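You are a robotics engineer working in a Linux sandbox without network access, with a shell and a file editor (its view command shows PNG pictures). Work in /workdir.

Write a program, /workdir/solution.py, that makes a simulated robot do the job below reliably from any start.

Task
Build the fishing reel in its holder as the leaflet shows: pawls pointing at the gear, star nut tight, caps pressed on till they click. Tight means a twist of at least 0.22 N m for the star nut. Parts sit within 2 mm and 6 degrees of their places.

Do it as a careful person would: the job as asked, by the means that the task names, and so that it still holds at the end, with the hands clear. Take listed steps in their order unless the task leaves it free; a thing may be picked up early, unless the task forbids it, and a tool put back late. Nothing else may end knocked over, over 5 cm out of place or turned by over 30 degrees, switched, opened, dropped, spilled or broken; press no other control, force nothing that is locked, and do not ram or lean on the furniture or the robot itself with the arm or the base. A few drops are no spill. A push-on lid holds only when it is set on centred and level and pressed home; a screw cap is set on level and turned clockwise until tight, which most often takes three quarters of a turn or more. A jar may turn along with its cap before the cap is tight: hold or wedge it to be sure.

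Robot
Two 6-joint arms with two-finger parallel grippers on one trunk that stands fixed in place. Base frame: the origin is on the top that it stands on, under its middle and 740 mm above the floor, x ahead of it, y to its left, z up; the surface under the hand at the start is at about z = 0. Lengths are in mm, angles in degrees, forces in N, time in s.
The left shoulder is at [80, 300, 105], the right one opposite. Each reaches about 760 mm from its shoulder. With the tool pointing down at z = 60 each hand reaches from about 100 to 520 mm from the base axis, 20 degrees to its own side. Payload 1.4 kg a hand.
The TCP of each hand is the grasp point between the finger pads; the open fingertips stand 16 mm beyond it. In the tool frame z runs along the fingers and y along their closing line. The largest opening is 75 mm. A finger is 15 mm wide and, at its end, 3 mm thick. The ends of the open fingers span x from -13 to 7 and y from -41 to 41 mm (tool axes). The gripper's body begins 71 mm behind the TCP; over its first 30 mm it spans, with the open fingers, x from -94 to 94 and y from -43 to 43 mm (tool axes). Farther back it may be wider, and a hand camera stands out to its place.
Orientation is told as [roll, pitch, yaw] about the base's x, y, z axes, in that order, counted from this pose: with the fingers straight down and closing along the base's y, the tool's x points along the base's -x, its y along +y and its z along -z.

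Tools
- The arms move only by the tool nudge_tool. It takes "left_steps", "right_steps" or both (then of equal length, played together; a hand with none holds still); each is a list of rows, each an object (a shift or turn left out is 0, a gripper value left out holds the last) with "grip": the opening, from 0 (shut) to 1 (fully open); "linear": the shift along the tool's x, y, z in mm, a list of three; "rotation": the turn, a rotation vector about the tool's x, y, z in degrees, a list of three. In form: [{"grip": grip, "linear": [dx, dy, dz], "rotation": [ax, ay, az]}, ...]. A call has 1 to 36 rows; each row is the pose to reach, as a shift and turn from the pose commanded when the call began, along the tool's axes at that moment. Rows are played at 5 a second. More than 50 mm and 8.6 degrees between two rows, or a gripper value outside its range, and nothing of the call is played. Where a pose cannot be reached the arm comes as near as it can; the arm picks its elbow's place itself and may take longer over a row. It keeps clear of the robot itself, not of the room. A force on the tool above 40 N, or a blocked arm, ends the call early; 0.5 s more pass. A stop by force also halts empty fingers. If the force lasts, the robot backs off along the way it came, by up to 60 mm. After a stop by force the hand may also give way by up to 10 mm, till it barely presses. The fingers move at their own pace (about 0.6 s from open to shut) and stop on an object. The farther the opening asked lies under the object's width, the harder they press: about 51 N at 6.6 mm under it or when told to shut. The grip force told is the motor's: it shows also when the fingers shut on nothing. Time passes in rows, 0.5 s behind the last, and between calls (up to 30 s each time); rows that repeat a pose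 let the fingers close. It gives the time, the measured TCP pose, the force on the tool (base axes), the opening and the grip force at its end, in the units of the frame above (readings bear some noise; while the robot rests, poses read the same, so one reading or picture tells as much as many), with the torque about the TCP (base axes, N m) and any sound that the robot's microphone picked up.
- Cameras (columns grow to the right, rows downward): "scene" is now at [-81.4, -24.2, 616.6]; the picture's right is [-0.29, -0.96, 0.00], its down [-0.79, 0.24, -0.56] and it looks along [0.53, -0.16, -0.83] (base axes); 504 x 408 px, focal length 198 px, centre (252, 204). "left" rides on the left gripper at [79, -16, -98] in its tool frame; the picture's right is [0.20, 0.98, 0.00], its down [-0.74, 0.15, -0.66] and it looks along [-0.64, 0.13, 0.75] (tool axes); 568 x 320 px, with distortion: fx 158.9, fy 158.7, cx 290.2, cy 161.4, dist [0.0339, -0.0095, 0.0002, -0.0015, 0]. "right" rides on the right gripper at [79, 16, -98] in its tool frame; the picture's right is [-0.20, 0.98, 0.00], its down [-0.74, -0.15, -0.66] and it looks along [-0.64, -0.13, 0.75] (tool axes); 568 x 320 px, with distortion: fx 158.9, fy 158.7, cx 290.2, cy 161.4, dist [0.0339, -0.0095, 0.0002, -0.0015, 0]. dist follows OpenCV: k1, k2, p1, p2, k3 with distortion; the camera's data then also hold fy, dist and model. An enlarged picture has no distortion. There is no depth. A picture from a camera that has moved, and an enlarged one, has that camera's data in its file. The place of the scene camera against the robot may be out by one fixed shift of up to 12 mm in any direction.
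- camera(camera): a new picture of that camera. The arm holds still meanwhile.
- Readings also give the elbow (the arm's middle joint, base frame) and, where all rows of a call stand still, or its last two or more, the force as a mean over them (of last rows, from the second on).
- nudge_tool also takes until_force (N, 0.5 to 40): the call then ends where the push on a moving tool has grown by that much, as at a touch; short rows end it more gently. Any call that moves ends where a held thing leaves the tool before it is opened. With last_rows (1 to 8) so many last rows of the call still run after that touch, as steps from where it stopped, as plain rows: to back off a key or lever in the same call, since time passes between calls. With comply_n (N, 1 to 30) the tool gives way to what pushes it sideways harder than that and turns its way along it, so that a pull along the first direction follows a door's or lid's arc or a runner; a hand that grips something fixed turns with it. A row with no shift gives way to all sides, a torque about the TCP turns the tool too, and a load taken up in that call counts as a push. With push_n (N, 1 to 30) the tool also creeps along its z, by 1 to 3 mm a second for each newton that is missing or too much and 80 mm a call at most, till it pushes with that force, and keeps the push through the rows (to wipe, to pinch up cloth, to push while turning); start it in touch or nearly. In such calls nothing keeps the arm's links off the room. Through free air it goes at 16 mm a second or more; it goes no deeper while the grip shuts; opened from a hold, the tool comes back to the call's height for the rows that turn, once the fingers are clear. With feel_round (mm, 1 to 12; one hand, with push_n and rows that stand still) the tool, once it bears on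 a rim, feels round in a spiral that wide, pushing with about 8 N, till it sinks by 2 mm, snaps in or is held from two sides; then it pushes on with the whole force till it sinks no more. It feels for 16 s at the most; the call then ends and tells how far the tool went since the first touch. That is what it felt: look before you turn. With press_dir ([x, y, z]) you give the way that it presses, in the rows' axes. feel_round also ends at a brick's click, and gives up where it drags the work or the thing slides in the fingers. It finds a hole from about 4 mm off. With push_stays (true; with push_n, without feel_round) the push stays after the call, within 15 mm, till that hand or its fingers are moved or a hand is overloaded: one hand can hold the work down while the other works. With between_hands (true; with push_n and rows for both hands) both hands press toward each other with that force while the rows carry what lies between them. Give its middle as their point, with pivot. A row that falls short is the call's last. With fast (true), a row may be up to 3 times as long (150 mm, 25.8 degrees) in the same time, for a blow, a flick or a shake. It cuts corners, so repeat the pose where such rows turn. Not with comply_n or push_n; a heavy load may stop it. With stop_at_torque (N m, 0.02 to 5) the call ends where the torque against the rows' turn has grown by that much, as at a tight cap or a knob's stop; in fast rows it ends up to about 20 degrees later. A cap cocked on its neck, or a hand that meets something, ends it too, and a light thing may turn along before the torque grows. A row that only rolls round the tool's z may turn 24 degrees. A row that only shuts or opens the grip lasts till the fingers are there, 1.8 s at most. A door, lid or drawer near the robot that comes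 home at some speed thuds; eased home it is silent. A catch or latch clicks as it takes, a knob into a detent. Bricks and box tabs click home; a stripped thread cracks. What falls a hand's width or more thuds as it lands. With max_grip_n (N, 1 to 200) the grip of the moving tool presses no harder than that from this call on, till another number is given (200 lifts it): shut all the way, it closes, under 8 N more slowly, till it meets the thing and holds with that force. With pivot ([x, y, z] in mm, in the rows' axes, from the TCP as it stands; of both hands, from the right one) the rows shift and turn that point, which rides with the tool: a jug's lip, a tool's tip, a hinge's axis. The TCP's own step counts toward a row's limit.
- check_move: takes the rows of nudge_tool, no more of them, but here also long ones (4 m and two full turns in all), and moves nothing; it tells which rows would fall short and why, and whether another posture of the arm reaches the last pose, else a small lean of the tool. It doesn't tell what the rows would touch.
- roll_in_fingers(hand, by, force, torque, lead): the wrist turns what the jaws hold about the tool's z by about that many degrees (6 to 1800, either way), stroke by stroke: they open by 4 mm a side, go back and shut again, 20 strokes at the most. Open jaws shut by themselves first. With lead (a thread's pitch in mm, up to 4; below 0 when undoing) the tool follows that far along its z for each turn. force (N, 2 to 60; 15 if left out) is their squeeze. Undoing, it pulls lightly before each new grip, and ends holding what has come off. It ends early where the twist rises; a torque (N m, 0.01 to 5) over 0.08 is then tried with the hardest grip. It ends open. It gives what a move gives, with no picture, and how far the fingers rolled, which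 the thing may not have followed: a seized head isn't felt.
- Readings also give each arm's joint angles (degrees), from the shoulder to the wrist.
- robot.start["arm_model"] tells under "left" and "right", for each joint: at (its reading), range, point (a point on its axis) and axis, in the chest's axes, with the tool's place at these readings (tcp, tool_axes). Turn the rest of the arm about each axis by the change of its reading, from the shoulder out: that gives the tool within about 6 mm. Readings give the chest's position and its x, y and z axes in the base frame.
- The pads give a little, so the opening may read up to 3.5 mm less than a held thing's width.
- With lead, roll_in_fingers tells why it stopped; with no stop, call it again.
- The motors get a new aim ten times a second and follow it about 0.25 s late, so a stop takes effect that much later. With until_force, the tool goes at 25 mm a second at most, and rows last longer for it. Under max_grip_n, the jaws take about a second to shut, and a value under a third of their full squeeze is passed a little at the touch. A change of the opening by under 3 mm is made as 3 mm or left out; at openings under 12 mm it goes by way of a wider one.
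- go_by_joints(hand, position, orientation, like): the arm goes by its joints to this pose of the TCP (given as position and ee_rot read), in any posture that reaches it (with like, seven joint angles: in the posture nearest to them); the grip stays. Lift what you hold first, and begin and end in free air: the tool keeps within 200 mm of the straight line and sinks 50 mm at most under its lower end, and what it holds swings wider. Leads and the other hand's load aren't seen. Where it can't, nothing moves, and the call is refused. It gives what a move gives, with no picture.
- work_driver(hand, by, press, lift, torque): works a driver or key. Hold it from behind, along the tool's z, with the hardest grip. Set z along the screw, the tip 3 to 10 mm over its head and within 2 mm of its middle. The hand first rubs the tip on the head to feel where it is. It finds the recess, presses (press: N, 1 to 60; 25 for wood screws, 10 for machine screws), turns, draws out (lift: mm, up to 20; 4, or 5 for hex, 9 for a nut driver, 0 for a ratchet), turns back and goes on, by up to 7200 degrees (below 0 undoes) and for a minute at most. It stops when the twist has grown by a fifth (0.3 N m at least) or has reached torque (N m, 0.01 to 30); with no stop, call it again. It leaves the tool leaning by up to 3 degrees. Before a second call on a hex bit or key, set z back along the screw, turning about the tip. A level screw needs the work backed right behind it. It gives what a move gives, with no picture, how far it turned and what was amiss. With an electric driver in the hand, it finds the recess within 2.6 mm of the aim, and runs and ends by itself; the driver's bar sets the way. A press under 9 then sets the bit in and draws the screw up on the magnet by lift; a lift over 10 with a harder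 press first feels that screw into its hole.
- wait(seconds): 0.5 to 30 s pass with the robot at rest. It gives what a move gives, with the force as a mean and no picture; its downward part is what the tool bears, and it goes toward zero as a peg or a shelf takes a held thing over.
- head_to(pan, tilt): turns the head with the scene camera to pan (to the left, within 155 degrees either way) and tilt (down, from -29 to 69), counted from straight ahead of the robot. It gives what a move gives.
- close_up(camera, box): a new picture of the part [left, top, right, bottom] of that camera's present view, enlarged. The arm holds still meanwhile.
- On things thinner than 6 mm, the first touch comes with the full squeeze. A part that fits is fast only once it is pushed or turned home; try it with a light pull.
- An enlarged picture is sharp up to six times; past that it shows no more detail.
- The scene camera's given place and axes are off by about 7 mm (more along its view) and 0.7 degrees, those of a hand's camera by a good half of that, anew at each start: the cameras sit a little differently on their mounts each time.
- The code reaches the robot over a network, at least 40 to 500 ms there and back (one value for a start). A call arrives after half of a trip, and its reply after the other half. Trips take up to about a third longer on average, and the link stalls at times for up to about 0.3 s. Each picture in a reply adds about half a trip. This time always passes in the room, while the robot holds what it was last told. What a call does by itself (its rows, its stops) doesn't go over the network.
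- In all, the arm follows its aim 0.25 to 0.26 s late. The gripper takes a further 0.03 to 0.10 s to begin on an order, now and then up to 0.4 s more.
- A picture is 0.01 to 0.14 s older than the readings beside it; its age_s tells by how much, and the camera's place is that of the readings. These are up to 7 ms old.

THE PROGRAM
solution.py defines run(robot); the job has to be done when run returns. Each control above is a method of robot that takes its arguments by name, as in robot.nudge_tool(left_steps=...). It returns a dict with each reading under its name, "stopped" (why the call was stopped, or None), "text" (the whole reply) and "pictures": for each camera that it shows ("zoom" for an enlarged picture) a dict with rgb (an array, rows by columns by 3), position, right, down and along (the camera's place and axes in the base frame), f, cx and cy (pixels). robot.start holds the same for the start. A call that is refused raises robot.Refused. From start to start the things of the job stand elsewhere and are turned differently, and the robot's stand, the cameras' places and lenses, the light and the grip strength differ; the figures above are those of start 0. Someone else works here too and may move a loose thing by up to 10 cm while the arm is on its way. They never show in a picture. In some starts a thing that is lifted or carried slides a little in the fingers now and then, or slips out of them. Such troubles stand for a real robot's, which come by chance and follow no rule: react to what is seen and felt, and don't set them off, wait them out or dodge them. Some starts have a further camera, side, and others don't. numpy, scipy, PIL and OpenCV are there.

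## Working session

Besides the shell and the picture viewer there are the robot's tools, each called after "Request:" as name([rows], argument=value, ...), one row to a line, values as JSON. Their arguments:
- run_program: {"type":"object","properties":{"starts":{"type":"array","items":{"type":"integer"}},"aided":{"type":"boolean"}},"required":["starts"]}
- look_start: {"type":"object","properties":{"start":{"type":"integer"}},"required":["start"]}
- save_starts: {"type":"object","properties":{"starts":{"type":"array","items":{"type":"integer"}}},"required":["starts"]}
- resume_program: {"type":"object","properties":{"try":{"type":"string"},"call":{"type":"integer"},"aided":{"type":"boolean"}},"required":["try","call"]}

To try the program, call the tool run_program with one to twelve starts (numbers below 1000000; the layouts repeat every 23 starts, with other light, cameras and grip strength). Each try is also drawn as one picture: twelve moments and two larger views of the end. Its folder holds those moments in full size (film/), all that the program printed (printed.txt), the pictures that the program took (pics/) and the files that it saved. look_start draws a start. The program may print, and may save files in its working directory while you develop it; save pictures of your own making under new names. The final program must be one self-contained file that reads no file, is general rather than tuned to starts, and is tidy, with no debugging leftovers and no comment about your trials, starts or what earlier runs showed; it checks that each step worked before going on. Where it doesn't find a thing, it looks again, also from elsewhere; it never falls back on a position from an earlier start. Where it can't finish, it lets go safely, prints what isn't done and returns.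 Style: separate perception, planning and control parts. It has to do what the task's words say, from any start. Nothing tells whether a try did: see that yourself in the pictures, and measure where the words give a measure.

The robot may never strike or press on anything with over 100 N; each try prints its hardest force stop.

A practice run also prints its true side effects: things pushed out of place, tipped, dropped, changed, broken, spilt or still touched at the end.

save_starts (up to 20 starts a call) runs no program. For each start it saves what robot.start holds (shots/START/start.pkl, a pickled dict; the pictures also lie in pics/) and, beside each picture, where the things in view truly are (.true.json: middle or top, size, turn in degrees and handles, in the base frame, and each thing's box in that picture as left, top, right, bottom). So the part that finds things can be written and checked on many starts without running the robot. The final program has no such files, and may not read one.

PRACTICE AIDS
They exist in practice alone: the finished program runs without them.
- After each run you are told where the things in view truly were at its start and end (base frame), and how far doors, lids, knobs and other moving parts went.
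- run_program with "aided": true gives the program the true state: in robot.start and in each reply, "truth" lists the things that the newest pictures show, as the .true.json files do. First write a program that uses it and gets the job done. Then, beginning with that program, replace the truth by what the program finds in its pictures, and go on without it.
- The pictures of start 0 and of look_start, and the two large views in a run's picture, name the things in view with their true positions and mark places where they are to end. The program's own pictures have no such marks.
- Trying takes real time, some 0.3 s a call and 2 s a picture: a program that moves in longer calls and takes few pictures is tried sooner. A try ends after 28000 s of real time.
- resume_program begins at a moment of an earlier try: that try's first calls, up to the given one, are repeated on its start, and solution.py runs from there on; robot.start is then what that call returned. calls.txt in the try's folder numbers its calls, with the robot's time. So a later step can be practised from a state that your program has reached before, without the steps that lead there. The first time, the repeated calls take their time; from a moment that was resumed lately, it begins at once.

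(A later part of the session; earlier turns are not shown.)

Request:
run_program(starts=[0,2,3,4,5,9,13,15], aided=true)

```text
start 0: the program ran to its end; ended at 59 s after 176 calls; force stops 0; side effects: none; picture: runs/012_start0/film.png
truly, at the start (base frame, mm): reel back plate middle [184.0, -76.0, 49.0], turned 140.0 degrees; check pawl middle [107.0, 82.0, 5.0], turned -32.0 degrees; ratchet gear middle [70.0, 152.0, 5.0], turned 41.0 degrees; ball bearing middle [520.0, -95.0, 4.0], turned 180.0 degrees; line spool middle [628.0, -484.0, 29.0], turned 125.0 degrees; ball bearing middle [349.0, -14.0, 4.0], turned -120.0 degrees; cork washer middle [633.0, -281.0, 17.0], turned -59.0 degrees; pressure plate middle [353.0, -442.0, 4.0], turned 97.0 degrees; spacer sleeve middle [815.0, -326.0, 6.0], turned -22.0 degrees; reel handle middle [764.0, -285.0, 13.0], turned 85.0 degrees; reel handle middle [571.0, -165.0, 13.0], turned -42.0 degrees; line guard middle [391.0, -70.0, 21.0], turned 149.0 degrees; star nut middle [455.0, -388.0, 6.0], turned 153.0 degrees; spindle cap middle [687.0, -345.0, 7.0], turned 49.0 degrees; handle cap middle [493.0, -63.0, 7.0], turned 124.0 degrees; sea line box middle [354.0, 354.0, 55.0], turned -37.0 degrees
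truly, at the end (base frame, mm): reel back plate middle [184.0, -76.0, 49.0], turned 140.0 degrees; ratchet gear middle [70.0, 152.0, 5.0], turned 41.0 degrees; ball bearing middle [520.0, -95.0, 4.0], turned 180.0 degrees; line spool middle [628.0, -484.0, 29.0], turned 125.0 degrees; ball bearing middle [349.0, -14.0, 4.0], turned -120.0 degrees; cork washer middle [633.0, -281.0, 17.0], turned -59.0 degrees; pressure plate middle [353.0, -442.0, 4.0], turned 97.0 degrees; reel handle middle [764.0, -285.0, 13.0], turned 85.0 degrees; reel handle middle [571.0, -165.0, 13.0], turned -42.0 degrees; line guard middle [391.0, -70.0, 21.0], turned 149.0 degrees; star nut middle [455.0, -388.0, 6.0], turned 153.0 degrees; sea line box middle [354.0, 354.0, 55.0], turned -37.0 degrees
19 [1, 15, 12, 9, 15, 12, 1, 15, 12, 12, 15, 12, 8, 8, None]

start 2: the program ran to its end; ended at 50 s after 183 calls; force stops 0; side effects: none; picture: runs/012_start2/film.png
truly, at the start (base frame, mm): reel back plate middle [381.0, 310.0, 49.0], turned -69.0 degrees; check pawl middle [275.0, 447.0, 5.0], turned -113.0 degrees; ratchet gear middle [582.0, 357.0, 5.0], turned -23.0 degrees; ball bearing middle [533.0, 398.0, 4.0], turned -103.0 degrees; line spool middle [-79.0, -99.0, 29.0], turned -126.0 degrees; ball bearing middle [695.0, 330.0, 4.0], turned 150.0 degrees; cork washer middle [304.0, -34.0, 17.0], turned -142.0 degrees; pressure plate middle [381.0, 80.0, 4.0], turned -33.0 degrees; spacer sleeve middle [399.0, 2.0, 6.0], turned -176.0 degrees; reel handle middle [167.0, 204.0, 13.0], turned 74.0 degrees; reel handle middle [146.0, 5.0, 13.0], turned -44.0 degrees; line guard middle [198.0, 462.0, 21.0], turned 73.0 degrees; star nut middle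 [143.0, 127.0, 6.0], turned -119.0 degrees; spindle cap middle [164.0, -157.0, 7.0], turned 95.0 degrees; handle cap middle [581.0, 244.0, 7.0], turned -55.0 degrees; handle cap middle [549.0, 143.0, 7.0], turned 128.0 degrees
truly, at the end (base frame, mm): reel back plate middle [381.0, 310.0, 49.0], turned -69.0 degrees; check pawl middle [275.0, 447.0, 5.0], turned -113.0 degrees; check pawl middle [544.0, 454.0, 5.0], turned -111.0 degrees; ratchet gear middle [582.0, 357.0, 5.0], turned -23.0 degrees; ball bearing middle [533.0, 398.0, 4.0], turned -103.0 degrees; line spool middle [-79.0, -99.0, 29.0], turned -126.0 degrees; cork washer middle [283.0, 10.0, 17.0], turned -157.0 degrees; pressure plate middle [381.0, 80.0, 4.0], turned -33.0 degrees; reel handle middle [167.0, 204.0, 13.0], turned 74.0 degrees; reel handle middle [146.0, 5.0, 13.0], turned -44.0 degrees; line guard middle [198.0, 462.0, 21.0], turned 73.0 degrees; star nut middle [143.0, 127.0, 6.0], turned -119.0 degrees; spindle cap middle [164.0, -157.0, 7.0], turned 95.0 degrees; reel grease box middle [255.0, -396.0, 30.0], turned -137.0 degrees
26 [1, 15, 12, 9, 15, 12, 1, 15, 12, 12, 15, 12, 8, 8, 6, None]

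start 3: the program ran to its end; ended at 92 s after 176 calls; force stops 0; side effects: none; picture: runs/012_start3/film.png
truly, at the start (base frame, mm): reel back plate middle [176.0, 53.0, 49.0], turned -92.0 degrees; ratchet gear middle [328.0, 98.0, 5.0], turned -95.0 degrees; ball bearing middle [356.0, 169.0, 4.0], turned -161.0 degrees; line spool middle [439.0, -222.0, 29.0], turned -80.0 degrees; ball bearing middle [374.0, 302.0, 4.0], turned -15.0 degrees; cork washer middle [382.0, -405.0, 17.0], turned -121.0 degrees; pressure plate middle [478.0, -509.0, 4.0], turned -122.0 degrees; spacer sleeve middle [275.0, -358.0, 6.0], turned -170.0 degrees; reel handle middle [454.0, -384.0, 13.0], turned -107.0 degrees; line guard middle [467.0, 76.0, 21.0], turned 85.0 degrees; spindle cap middle [288.0, -510.0, 7.0], turned -159.0 degrees; handle cap middle [416.0, 67.0, 7.0], turned -66.0 degrees; handle cap middle [490.0, 25.0, 7.0], turned -158.0 degrees; washer rest middle [382.0, -405.0, 8.0], turned -121.0 degrees; leaflet middle [621.0, -146.0, 133.0], turned -89.0 degrees; sea line box middle [650.0, 250.0, 55.0], turned -82.0 degrees
truly, at the end (base frame, mm): reel back plate middle [176.0, 53.0, 49.0], turned -92.0 degrees; ratchet gear middle [328.0, 98.0, 5.0], turned -95.0 degrees; line spool middle [439.0, -222.0, 29.0], turned -80.0 degrees; cork washer middle [382.0, -405.0, 17.0], turned -121.0 degrees; pressure plate middle [478.0, -509.0, 4.0], turned -122.0 degrees; line guard middle [467.0, 76.0, 21.0], turned 85.0 degrees; star nut middle [222.0, -601.0, 6.0], turned 140.0 degrees; spindle cap middle [288.0, -510.0, 7.0], turned -159.0 degrees; washer rest middle [382.0, -405.0, 8.0], turned -121.0 degrees
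20 [1, 15, 12, 9, 15, 12, 1, 15, 12, 12, 15, 12, 11, 8, None]

start 4: the program ran to its end; ended at 48 s after 174 calls; force stops 0; side effects: none; picture: runs/012_start4/film.png
truly, at the start (base frame, mm): reel back plate middle [785.0, 308.0, 49.0], turned -43.0 degrees; check pawl middle [471.0, 322.0, 5.0], turned 72.0 degrees; check pawl middle [480.0, 479.0, 5.0], turned 35.0 degrees; ratchet gear middle [610.0, 314.0, 5.0], turned -20.0 degrees; line spool middle [134.0, 76.0, 29.0], turned 108.0 degrees; ball bearing middle [494.0, 33.0, 4.0], turned -143.0 degrees; cork washer middle [380.0, -3.0, 17.0], turned -151.0 degrees; spacer sleeve middle [314.0, -176.0, 6.0], turned -171.0 degrees; reel handle middle [443.0, 54.0, 13.0], turned 82.0 degrees; line guard middle [264.0, 463.0, 21.0], turned -77.0 degrees; spindle cap middle [218.0, -295.0, 7.0], turned -25.0 degrees; handle cap middle [662.0, 248.0, 7.0], turned -76.0 degrees; handle cap middle [478.0, 188.0, 7.0], turned -121.0 degrees; reel grease box middle [325.0, -396.0, 30.0], turned -137.0 degrees; washer rest middle [380.0, -3.0, 8.0], turned -151.0 degrees; leaflet middle [581.0, -71.0, 133.0], turned -133.0 degrees
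truly, at the end (base frame, mm): reel back plate middle [785.0, 308.0, 49.0], turned -43.0 degrees; check pawl middle [480.0, 479.0, 5.0], turned 35.0 degrees; line spool middle [134.0, 76.0, 29.0], turned 108.0 degrees; line guard middle [264.0, 463.0, 21.0], turned -77.0 degrees; reel grease box middle [325.0, -396.0, 30.0], turned -137.0 degrees
20 [1, 15, 12, 9, 15, 12, 1, 15, 12, 12, 15, 12, 11, 6, None]

start 5: the program ran to its end; ended at 72 s after 188 calls; force stops 0; side effects: none; picture: runs/012_start5/film.png
truly, at the start (base frame, mm): reel back plate middle [184.0, -128.0, 49.0], turned 112.0 degrees; check pawl middle [149.0, 18.0, 5.0], turned -58.0 degrees; check pawl middle [102.0, -35.0, 5.0], turned 116.0 degrees; ratchet gear middle [225.0, 61.0, 5.0], turned 73.0 degrees; ball bearing middle [393.0, -77.0, 4.0], turned 85.0 degrees; line spool middle [509.0, -408.0, 29.0], turned -160.0 degrees; ball bearing middle [296.0, 107.0, 4.0], turned 98.0 degrees; cork washer middle [593.0, -258.0, 17.0], turned -43.0 degrees; pressure plate middle [647.0, -598.0, 4.0], turned 75.0 degrees; spacer sleeve middle [624.0, -210.0, 6.0], turned -47.0 degrees; reel handle middle [506.0, -570.0, 13.0], turned -18.0 degrees; reel handle middle [363.0, -469.0, 13.0], turned -25.0 degrees; line guard middle [50.0, 52.0, 21.0], turned -46.0 degrees; star nut middle [636.0, -343.0, 6.0], turned -173.0 degrees; handle cap middle [357.0, -43.0, 7.0], turned 5.0 degrees; handle cap middle [448.0, -46.0, 7.0], turned -42.0 degrees
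truly, at the end (base frame, mm): reel back plate middle [184.0, -128.0, 49.0], turned 112.0 degrees; check pawl middle [149.0, 18.0, 5.0], turned -58.0 degrees; check pawl middle [102.0, -35.0, 5.0], turned 116.0 degrees; ratchet gear middle [225.0, 61.0, 5.0], turned 73.0 degrees; ball bearing middle [393.0, -77.0, 4.0], turned 85.0 degrees; line spool middle [509.0, -408.0, 29.0], turned -160.0 degrees; ball bearing middle [296.0, 107.0, 4.0], turned 98.0 degrees; cork washer middle [593.0, -258.0, 17.0], turned -43.0 degrees; pressure plate middle [647.0, -598.0, 4.0], turned 75.0 degrees; spacer sleeve middle [624.0, -210.0, 6.0], turned -47.0 degrees; reel handle middle [506.0, -570.0, 13.0], turned -18.0 degrees; reel handle middle [363.0, -469.0, 13.0], turned -25.0 degrees; line guard middle [50.0, 52.0, 21.0], turned -46.0 degrees; star nut middle [636.0, -343.0, 6.0], turned -173.0 degrees; spindle cap middle [657.0, -404.0, 7.0], turned 40.0 degrees; handle cap middle [357.0, -43.0, 7.0], turned 5.0 degrees
18 [1, 15, 12, 9, 15, 12, 1, 15, 12, 12, 15, 12, 14, 14, None]

start 9: the program ran to its end; ended at 52 s after 176 calls; force stops 0; side effects: none; picture: runs/012_start9/film.png
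truly, at the start (base frame, mm): reel back plate middle [292.0, 389.0, 49.0], turned 36.0 degrees; check pawl middle [543.0, 375.0, 5.0], turned -83.0 degrees; ratchet gear middle [800.0, 451.0, 5.0], turned 116.0 degrees; ball bearing middle [665.0, 303.0, 4.0], turned 121.0 degrees; line spool middle [165.0, 75.0, 29.0], turned -117.0 degrees; ball bearing middle [431.0, 330.0, 4.0], turned 83.0 degrees; cork washer middle [434.0, 21.0, 17.0], turned -165.0 degrees; pressure plate middle [106.0, -55.0, 4.0], turned -143.0 degrees; spacer sleeve middle [335.0, -89.0, 6.0], turned -141.0 degrees; reel handle middle [76.0, -20.0, 13.0], turned -64.0 degrees; reel handle middle [291.0, -211.0, 13.0], turned -99.0 degrees; line guard middle [500.0, 332.0, 21.0], turned 142.0 degrees; star nut middle [201.0, -129.0, 6.0], turned -76.0 degrees; spindle cap middle [33.0, -104.0, 7.0], turned -124.0 degrees; handle cap middle [503.0, 121.0, 7.0], turned 160.0 degrees; handle cap middle [529.0, 172.0, 7.0], turned 109.0 degrees
truly, at the end (base frame, mm): reel back plate middle [292.0, 389.0, 49.0], turned 36.0 degrees; check pawl middle [614.0, 435.0, 5.0], turned 149.0 degrees; check pawl middle [543.0, 375.0, 5.0], turned -83.0 degrees; ratchet gear middle [800.0, 451.0, 5.0], turned 116.0 degrees; line spool middle [165.0, 75.0, 29.0], turned -117.0 degrees; cork washer middle [434.0, 21.0, 17.0], turned -165.0 degrees; pressure plate middle [106.0, -55.0, 4.0], turned -143.0 degrees; reel handle middle [76.0, -20.0, 13.0], turned -64.0 degrees; reel handle middle [291.0, -211.0, 13.0], turned -99.0 degrees; line guard middle [500.0, 332.0, 21.0], turned 142.0 degrees; star nut middle [201.0, -129.0, 6.0], turned -76.0 degrees; spindle cap middle [33.0, -104.0,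 7.0], turned -124.0 degrees; reel grease box middle [325.0, -396.0, 30.0], turned -137.0 degrees
20 [1, 15, 12, 9, 15, 12, 1, 15, 12, 12, 15, 12, 8, 8, None]

start 13: the program ran to its end; ended at 163 s after 188 calls; force stops 0; side effects: none; picture: runs/012_start13/film.png
truly, at the start (base frame, mm): reel back plate middle [480.0, 312.0, 49.0], turned 85.0 degrees; check pawl middle [375.0, 457.0, 5.0], turned -159.0 degrees; check pawl middle [559.0, 425.0, 5.0], turned 122.0 degrees; ratchet gear middle [562.0, 525.0, 5.0], turned 127.0 degrees; ball bearing middle [291.0, 416.0, 4.0], turned 134.0 degrees; line spool middle [234.0, 265.0, 29.0], turned 137.0 degrees; ball bearing middle [414.0, 491.0, 4.0], turned -98.0 degrees; cork washer middle [308.0, -49.0, 17.0], turned -155.0 degrees; pressure plate middle [295.0, 49.0, 4.0], turned -174.0 degrees; spacer sleeve middle [7.0, -219.0, 6.0], turned 41.0 degrees; reel handle middle [365.0, -83.0, 13.0], turned -167.0 degrees; reel handle middle [82.0, 111.0, 13.0], turned 58.0 degrees; line guard middle [355.0, 524.0, 21.0], turned 110.0 degrees; star nut middle [137.0, 143.0, 6.0], turned -131.0 degrees; spindle cap middle [144.0, -197.0, 7.0], turned -91.0 degrees; handle cap middle [602.0, 114.0, 7.0], turned -92.0 degrees
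truly, at the end (base frame, mm): reel back plate middle [480.0, 312.0, 49.0], turned 85.0 degrees; check pawl middle [375.0, 457.0, 5.0], turned -159.0 degrees; check pawl middle [559.0, 425.0, 5.0], turned 122.0 degrees; ratchet gear middle [562.0, 525.0, 5.0], turned 127.0 degrees; ball bearing middle [291.0, 416.0, 4.0], turned 134.0 degrees; line spool middle [234.0, 265.0, 29.0], turned 137.0 degrees; ball bearing middle [414.0, 491.0, 4.0], turned -98.0 degrees; cork washer middle [308.0, -49.0, 17.0], turned -155.0 degrees; pressure plate middle [295.0, 49.0, 4.0], turned -174.0 degrees; spacer sleeve middle [7.0, -219.0, 6.0], turned 41.0 degrees; reel handle middle [365.0, -83.0, 13.0], turned -167.0 degrees; reel handle middle [82.0, 111.0, 13.0], turned 58.0 degrees; line guard middle [355.0, 524.0, 21.0], turned 110.0 degrees; star nut middle [137.0, 143.0, 6.0], turned -131.0 degrees; spindle cap middle [144.0, -197.0, 7.0], turned -91.0 degrees; reel grease box middle [325.0, -396.0, 30.0], turned -137.0 degrees
19 [1, 15, 12, 9, 15, 12, 1, 15, 12, 12, 15, 12, 14, 14, None]

start 15: the program ran to its end; ended at 54 s after 177 calls; force stops 0; side effects: none; picture: runs/012_start15/film.png
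truly, at the start (base frame, mm): reel back plate middle [258.0, -54.0, 49.0], turned 128.0 degrees; line spool middle [345.0, -383.0, 29.0], turned 36.0 degrees; cork washer middle [597.0, -292.0, 17.0], turned -63.0 degrees; pressure plate middle [540.0, -113.0, 4.0], turned -140.0 degrees; spacer sleeve middle [518.0, -477.0, 6.0], turned 75.0 degrees; reel handle middle [807.0, -388.0, 13.0], turned 93.0 degrees; line guard middle [264.0, -317.0, 21.0], turned -64.0 degrees; star nut middle [545.0, -349.0, 6.0], turned -165.0 degrees; spindle cap middle [740.0, -485.0, 7.0], turned 51.0 degrees; handle cap middle [338.0, 88.0, 7.0], turned -114.0 degrees; handle cap middle [420.0, -1.0, 7.0], turned -26.0 degrees; sea line box middle [354.0, 354.0, 55.0], turned -37.0 degrees; washer rest middle [597.0, -292.0, 8.0], turned -63.0 degrees; leaflet middle [647.0, -29.0, 133.0], turned -44.0 degrees
truly, at the end (base frame, mm): reel back plate middle [258.0, -54.0, 49.0], turned 128.0 degrees; line spool middle [345.0, -383.0, 29.0], turned 36.0 degrees; spacer sleeve middle [518.0, -477.0, 6.0], turned 75.0 degrees; reel handle middle [508.0, -413.0, 13.0], turned 35.0 degrees; line guard middle [264.0, -317.0, 21.0], turned -64.0 degrees; spindle cap middle [740.0, -485.0, 7.0], turned 51.0 degrees; sea line box middle [354.0, 354.0, 55.0], turned -37.0 degrees
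20 [1, 15, 12, 9, 15, 12, 1, 15, 12, 12, 15, 12, 14, 6, None]
```

```bash
ls /workdir/runs
```

```text
003_start1
004_start0
005_start0
006_start0
007_start19
008_start22
008_start45
009_start0
009_start20
010_start0
011_start0
012_start0
012_start13
012_start15
012_start2
012_start3
012_start4
012_start5
012_start9
```

```bash
cd /workdir; ls; ls src dev exp; wc -l src/*.py
```

```text
dev
dimfit.py
exp
lab.py
mk.sh
mont.py
pics
pm.py
rect.py
runs
sfm.py
shots
solution.py
src
start0
survey.py
t1.py
t10.py
t11.py
t12.py
t13.py
t2.py
t3.py
t4.py
t5.py
t6.py
t7.py
t8.py
t9.py
v
dev:
base0.py
kin0.py
old_parts.py
x0.py

exp:
e1.py
e2.py
e3.py
e4.py
e5.py
e6.py
e7.py

src:
00_head.py
10_geometry.py
20_solids.py
25_parts.py
30_vision.py
35_cameras.py
50_kinematics.py
   15 src/00_head.py
  122 src/10_geometry.py
  203 src/20_solids.py
  119 src/25_parts.py
  236 src/30_vision.py
   43 src/35_cameras.py
   77 src/50_kinematics.py
  815 total
```

```bash
cd /workdir; cat src/00_head.py src/10_geometry.py src/20_solids.py
```

```text
"""Builds the fishing reel in its holder, in the order that the leaflet shows.

Parts of this file: geometry, the shapes of the things, perception, planning, control, and the job.
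Lengths are in mm and angles in degrees.
"""
import copy
import functools
import itertools
import math

import cv2
import numpy as np
from scipy import ndimage
from scipy.optimize import linear_sum_assignment


# ======================================================================================================
# Geometry
# ======================================================================================================

UP = np.array([0.0, 0.0, 1.0])
TOOL_DOWN = np.diag([-1.0, 1.0, -1.0])


def norm(v):
    return float(np.linalg.norm(v))


def unit(v):
    v = np.asarray(v, float)
    return v / np.maximum(np.linalg.norm(v, axis=-1, keepdims=True), 1e-12)


def wrap(angle, period=360.0):
    return (angle + period / 2) % period - period / 2


def bearing_of(v):
    return math.degrees(math.atan2(v[1], v[0]))


def heading(angle):
    return np.array([math.cos(math.radians(angle)), math.sin(math.radians(angle)), 0.0])


def flat(v):
    return np.array([v[0], v[1], 0.0])


def rotation(vector):
    return cv2.Rodrigues(np.radians(np.asarray(vector, float)))[0]


def rotation_vector(matrix):
    axis = np.array([matrix[2, 1] - matrix[1, 2], matrix[0, 2] - matrix[2, 0], matrix[1, 0] - matrix[0, 1]]) / 2
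    sine, cosine = norm(axis), (np.trace(matrix) - 1) / 2
    if sine < 1e-4 and cosine < 0:
        return np.degrees(cv2.Rodrigues(matrix)[0].ravel())
    return unit(axis) * math.degrees(math.atan2(sine, cosine))


def rot_x(a):
    c, s = math.cos(math.radians(a)), math.sin(math.radians(a))
    return np.array([[1, 0, 0], [0, c, -s], [0, s, c]])


def rot_y(a):
    c, s = math.cos(math.radians(a)), math.sin(math.radians(a))
    return np.array([[c, 0, s], [0, 1, 0], [-s, 0, c]])


def rot_z(a):
    c, s = math.cos(math.radians(a)), math.sin(math.radians(a))
    return np.array([[c, -s, 0], [s, c, 0], [0, 0, 1]])


def angle_between(a, b):
    return math.degrees(math.atan2(norm(np.cross(a, b)), float(np.dot(a, b))))


def turn_onto(a, b):
    """The shortest turn that takes the direction a to the direction b."""
    return rotation(unit(np.cross(a, b)) * angle_between(a, b))


class Pose:
    """A place and an orientation; also the map from its own frame to the frame that it is told in."""

    def __init__(self, p=(0, 0, 0), R=None):
        self.p = np.array(p, float)
        self.R = np.eye(3) if R is None else np.array(R, float)

    @staticmethod
    def upright(x, y, z=0.0, yaw=0.0):
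        return Pose((x, y, z), rot_z(yaw))

    def __matmul__(self, other):
        return Pose(self.p + self.R @ other.p, self.R @ other.R)

    def __call__(self, points):
        return np.asarray(points, float) @ self.R.T + self.p

    def inverse(self):
        return Pose(-self.R.T @ self.p, self.R.T)

    def shifted(self, by):
        return Pose(self.p + by, self.R)

    def raised(self, by):
        return Pose(self.p + by * UP, self.R)

    def turned(self, R, about=None):
        about = self.p if about is None else about
        return Pose(about + R @ (self.p - about), R @ self.R)

    def toward(self, other, share):
        turn = rotation_vector(other.R @ self.R.T)
        return Pose(self.p + share * (other.p - self.p), rotation(share * turn) @ self.R)

    def turn_to(self, other):
        return norm(rotation_vector(other.R @ self.R.T))

    @property
    def axis(self):
        return self.R[:, 2]

    @property
    def tilt(self):
        return angle_between(self.axis, UP)

    @property
    def yaw(self):
        return bearing_of(turn_onto(self.axis, UP) @ self.R[:, 0])

    def levelled(self):
        return Pose(self.p, rot_z(self.yaw))


# ======================================================================================================
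# Solids: what the things look like
# ======================================================================================================

FAR = 1e9
QUARTER_TURN = rot_z(90).T


def shares(n):
    return (np.arange(n) + 0.5)[:, None] / n


def round_directions(n, over=360.0, start=0.0):
    angles = np.radians(start + over * shares(n))
    return np.hstack([np.cos(angles), np.sin(angles), 0 * angles])


def span_in_slab(start, step, low, high):
    """Along rays, the stretch over which one coordinate lies between two values."""
    step = np.where(np.abs(step) < 1e-9, 1e-9, step)
    a, b = (low - start) / step, (high - start) / step
    return np.minimum(a, b), np.maximum(a, b)


def span_in_circle(start, step, radius):
    """Along rays, the stretch that lies within an upright cylinder about the origin."""
    a = np.maximum((step ** 2).sum(1), 1e-12)
    b = (start * step).sum(1)
    root = b * b - a * ((start ** 2).sum(1) - radius ** 2)
    half = np.sqrt(np.maximum(root, 0))
    return np.where(root > 0, (-b - half) / a, FAR), np.where(root > 0, (-b + half) / a, FAR)


class Lathe:
    """A turned solid. Its wall and its bore are lists of (radius, z) from below.

    The rings (radius, z, weight) are the circles on it that show as edges; the top's rim may be rounded.
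    """

    def __init__(self, wall, bore=(), rings=(), at=(0, 0), rounded=0.0, weight=1.0):
        self.wall, self.bore = ([(*a, *b) for a, b in zip(line, line[1:]) if b[1] > a[1]] for line in (wall, bore))
        self.rings, self.rounded, self.weight = rings, rounded, weight
        self.at = np.array([at[0], at[1], 0.0])
        if rounded:
            r0, z0, r1, z1 = self.wall.pop()
            self.wall += [(r0, z0, r1, z1 - rounded), (r1, z1 - rounded, r1 - 0.6 * rounded, z1)]

    def edges(self, eye, spacing, counts):
        eye, found = eye - self.at, []
        for radius, z, weight in self.rings:
            out = round_directions(counts.of(2 * math.pi * radius / spacing, 10))
            found.append((radius * out + z * UP, out @ QUARTER_TURN, weight))
        far, toward = max(math.hypot(eye[0], eye[1]), 1e-6), bearing_of(eye)
        for r0, z0, r1, z1 in self.wall[:-1] if self.rounded else self.wall:
            cosine = (r0 + (r1 - r0) / (z1 - z0) * (eye[2] - z0)) / far
            n = counts.of((z1 - z0) / spacing, 0)
            if counts.of(abs(cosine) < 1, 0) and n:
                for sign in (-1, 1):
                    out = heading(toward + sign * math.degrees(math.acos(np.clip(cosine, -1, 1))))
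                    low, high = r0 * out + z0 * UP, r1 * out + z1 * UP
                    found.append((low + shares(n) * (high - low), np.tile(unit(high - low), (n, 1)), 1.0))
        if self.rounded:
            radius, z = self.wall[-1][:2]
            out = round_directions(counts.of(math.pi * radius / spacing, 6), 180, toward + 90)
            core = (radius - self.rounded) * out + z * UP
            across, up = ((eye - core) * out).sum(1), eye[2] - z
            slope = np.arctan2(up, across) - np.arccos(self.rounded / np.hypot(up, across))
            normals = np.cos(slope)[:, None] * out + np.sin(slope)[:, None] * UP
            points = core + self.rounded * normals
            found.append((points, unit(np.cross(normals, eye - points)), 1.0))
        return [(points + self.at, tangents, weight * self.weight) for points, tangents, weight in found]

    def hides(self, points, rays):
        points, inside = points - self.at, 0.0
        for sections, sign in ((self.wall, 1), (self.bore, -1)):
            for r0, z0, r1, z1 in sections:
                a, b = span_in_slab(points[:, 2], rays[:, 2], z0, z1)
                c, d = span_in_circle(points[:, :2], rays[:, :2], min(r0, r1) - 0.03 if sign > 0 else max(r0, r1) + 0.03)
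                inside += sign * np.maximum(np.minimum(b, d) - np.maximum(np.maximum(a, c), 0), 0)
        return inside > 0.1 + np.zeros(len(points))

    def pieces(self):
        """Convex pieces, each as its corner points."""
        out = round_directions(24)
        return [np.concatenate([r0 * out + z0 * UP, r1 * out + z1 * UP]) + self.at for r0, z0, r1, z1 in self.wall]


class Block:
    """A convex solid between two polygons with the same number of corners."""

    def __init__(self, bottom, top, weight=1.0, show="top sides bottom"):
        self.bottom, self.top = np.array(bottom, float), np.array(top, float)
        self.weight = weight
        ahead = np.roll(np.arange(len(self.top)), -1)
        lines = {"top": zip(self.top, self.top[ahead]), "sides": zip(self.bottom, self.top),
                 "bottom": zip(self.bottom, self.bottom[ahead])}
        self.lines = [line for name in show.split() for line in lines[name]]
        normals = np.cross(self.bottom[ahead] - self.bottom + self.top[ahead] - self.top, self.top - self.bottom)
        anchors = np.concatenate([self.bottom, [self.bottom[0], self.top[0]]])
        caps = [np.cross(face, face[ahead]).sum(0) for face in (self.bottom, self.top)]
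        normals = unit(np.concatenate([normals, caps]))
        middle = (self.bottom.mean(0) + self.top.mean(0)) / 2
        self.normals = normals * np.sign(((anchors - middle) * normals).sum(1))[:, None]
        self.limits = (anchors * self.normals).sum(1) - 0.03

    @staticmethod
    def prism(polygon, z0, z1, **options):
        return Block([(x, y, z0) for x, y in polygon], [(x, y, z1) for x, y in polygon], **options)

    @staticmethod
    def box(x0, x1, y0, y1, z0, z1, **options):
        return Block.prism([(x0, y0), (x1, y0), (x1, y1), (x0, y1)], z0, z1, **options)

    def edges(self, eye, spacing, counts):
        return line_samples(self.lines, spacing, counts, self.weight)

    def hides(self, points, rays):
        slope = rays @ self.normals.T
        slope = np.where(np.abs(slope) < 1e-9, 1e-9, slope)
        reach = (self.limits - points @ self.normals.T) / slope
        enter = np.maximum(np.where(slope < 0, reach, -FAR).max(1), 0)
        return np.where(slope > 0, reach, FAR).min(1) - enter > 0.1

    def pieces(self):
        return [np.concatenate([self.bottom, self.top])]


class Bar(Block):
    """A box with rounded edges. What shows of it is its outline and the border of its flat top."""

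    def __init__(self, x0, x1, y0, y1, z0, z1, rounded, weight=1.0):
        self.core, solid = (Block.box(x0 + d, x1 - d, y0 + d, y1 - d, z0 + d, z1 - d) for d in (rounded, 0.43 * rounded))
        super().__init__(solid.bottom, solid.top, weight)
        self.rounded = rounded

    def edges(self, eye, spacing, counts):
        outline, corners = [], self.core.pieces()[0]
        for (a, b), sign in itertools.product(self.core.lines, (-1, 1)):
            out = sign * unit(np.cross(b - a, eye - a))
            out = unit(out + self.rounded / norm(eye - a) * unit(eye - a))
            if counts.of(((corners - a) @ out).max() < 1e-6, 0):
                outline.append((a + self.rounded * out, b + self.rounded * out))
        border = [(a + self.rounded * UP, b + self.rounded * UP) for a, b in self.core.lines[:4]]
        return (line_samples(outline, spacing, counts, self.weight)
                + line_samples(border, spacing, counts, 0.4 * self.weight))


class Lines:
    """Edges that belong to no solid of their own."""

    def __init__(self, path, closed=False, weight=1.0):
        path = np.array(path, float)
        self.lines = list(zip(path, np.roll(path, -1, 0)))[:None if closed else -1]
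        self.weight = weight

    def edges(self, eye, spacing, counts):
        return line_samples(self.lines, spacing, counts, self.weight)

    def hides(self, points, rays):
        return np.zeros(len(points), bool)

    def pieces(self):
        return []


def line_samples(lines, spacing, counts, weight):
    found = []
    for a, b in lines:
        n = counts.of(norm(b - a) / spacing, 1)
        found.append((a + shares(n) * (b - a), np.tile(unit(b - a), (n, 1)), weight * min(norm(b - a) / spacing, 1)))
    return found


class Counts:
    def of(self, wanted, least):
        return max(int(round(float(wanted))), least)


class Shape:
    """Solids in one frame. The origin is under the thing, on its main axis, and z points up."""

    def __init__(self, solids):
        self.solids = list(solids)
        self.pieces = [piece for solid in self.solids for piece in solid.pieces()]
        corners = np.concatenate(self.pieces) if self.pieces else self.edges(UP, 5)[0]
        self.corners = corners
        self.radius = float(np.hypot(corners[:, 0], corners[:, 1]).max())
        self.height = float(corners[:, 2].max())

    def edges(self, eye, spacing, counts=Counts()):
        """Points on the edges, the edges' directions there, and how much each point counts."""
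        found = [edge for solid in self.solids if solid.weight for edge in solid.edges(eye, spacing, counts)]
        return (np.concatenate([e[0] for e in found]), np.concatenate([e[1] for e in found]),
                np.concatenate([np.full(len(e[0]), e[2]) for e in found]))

    def hides(self, points, eye):
        rays = unit(eye - points)
        hidden = np.zeros(len(points), bool)
        for solid in self.solids:
            hidden |= solid.hides(points, rays)
        return hidden
```

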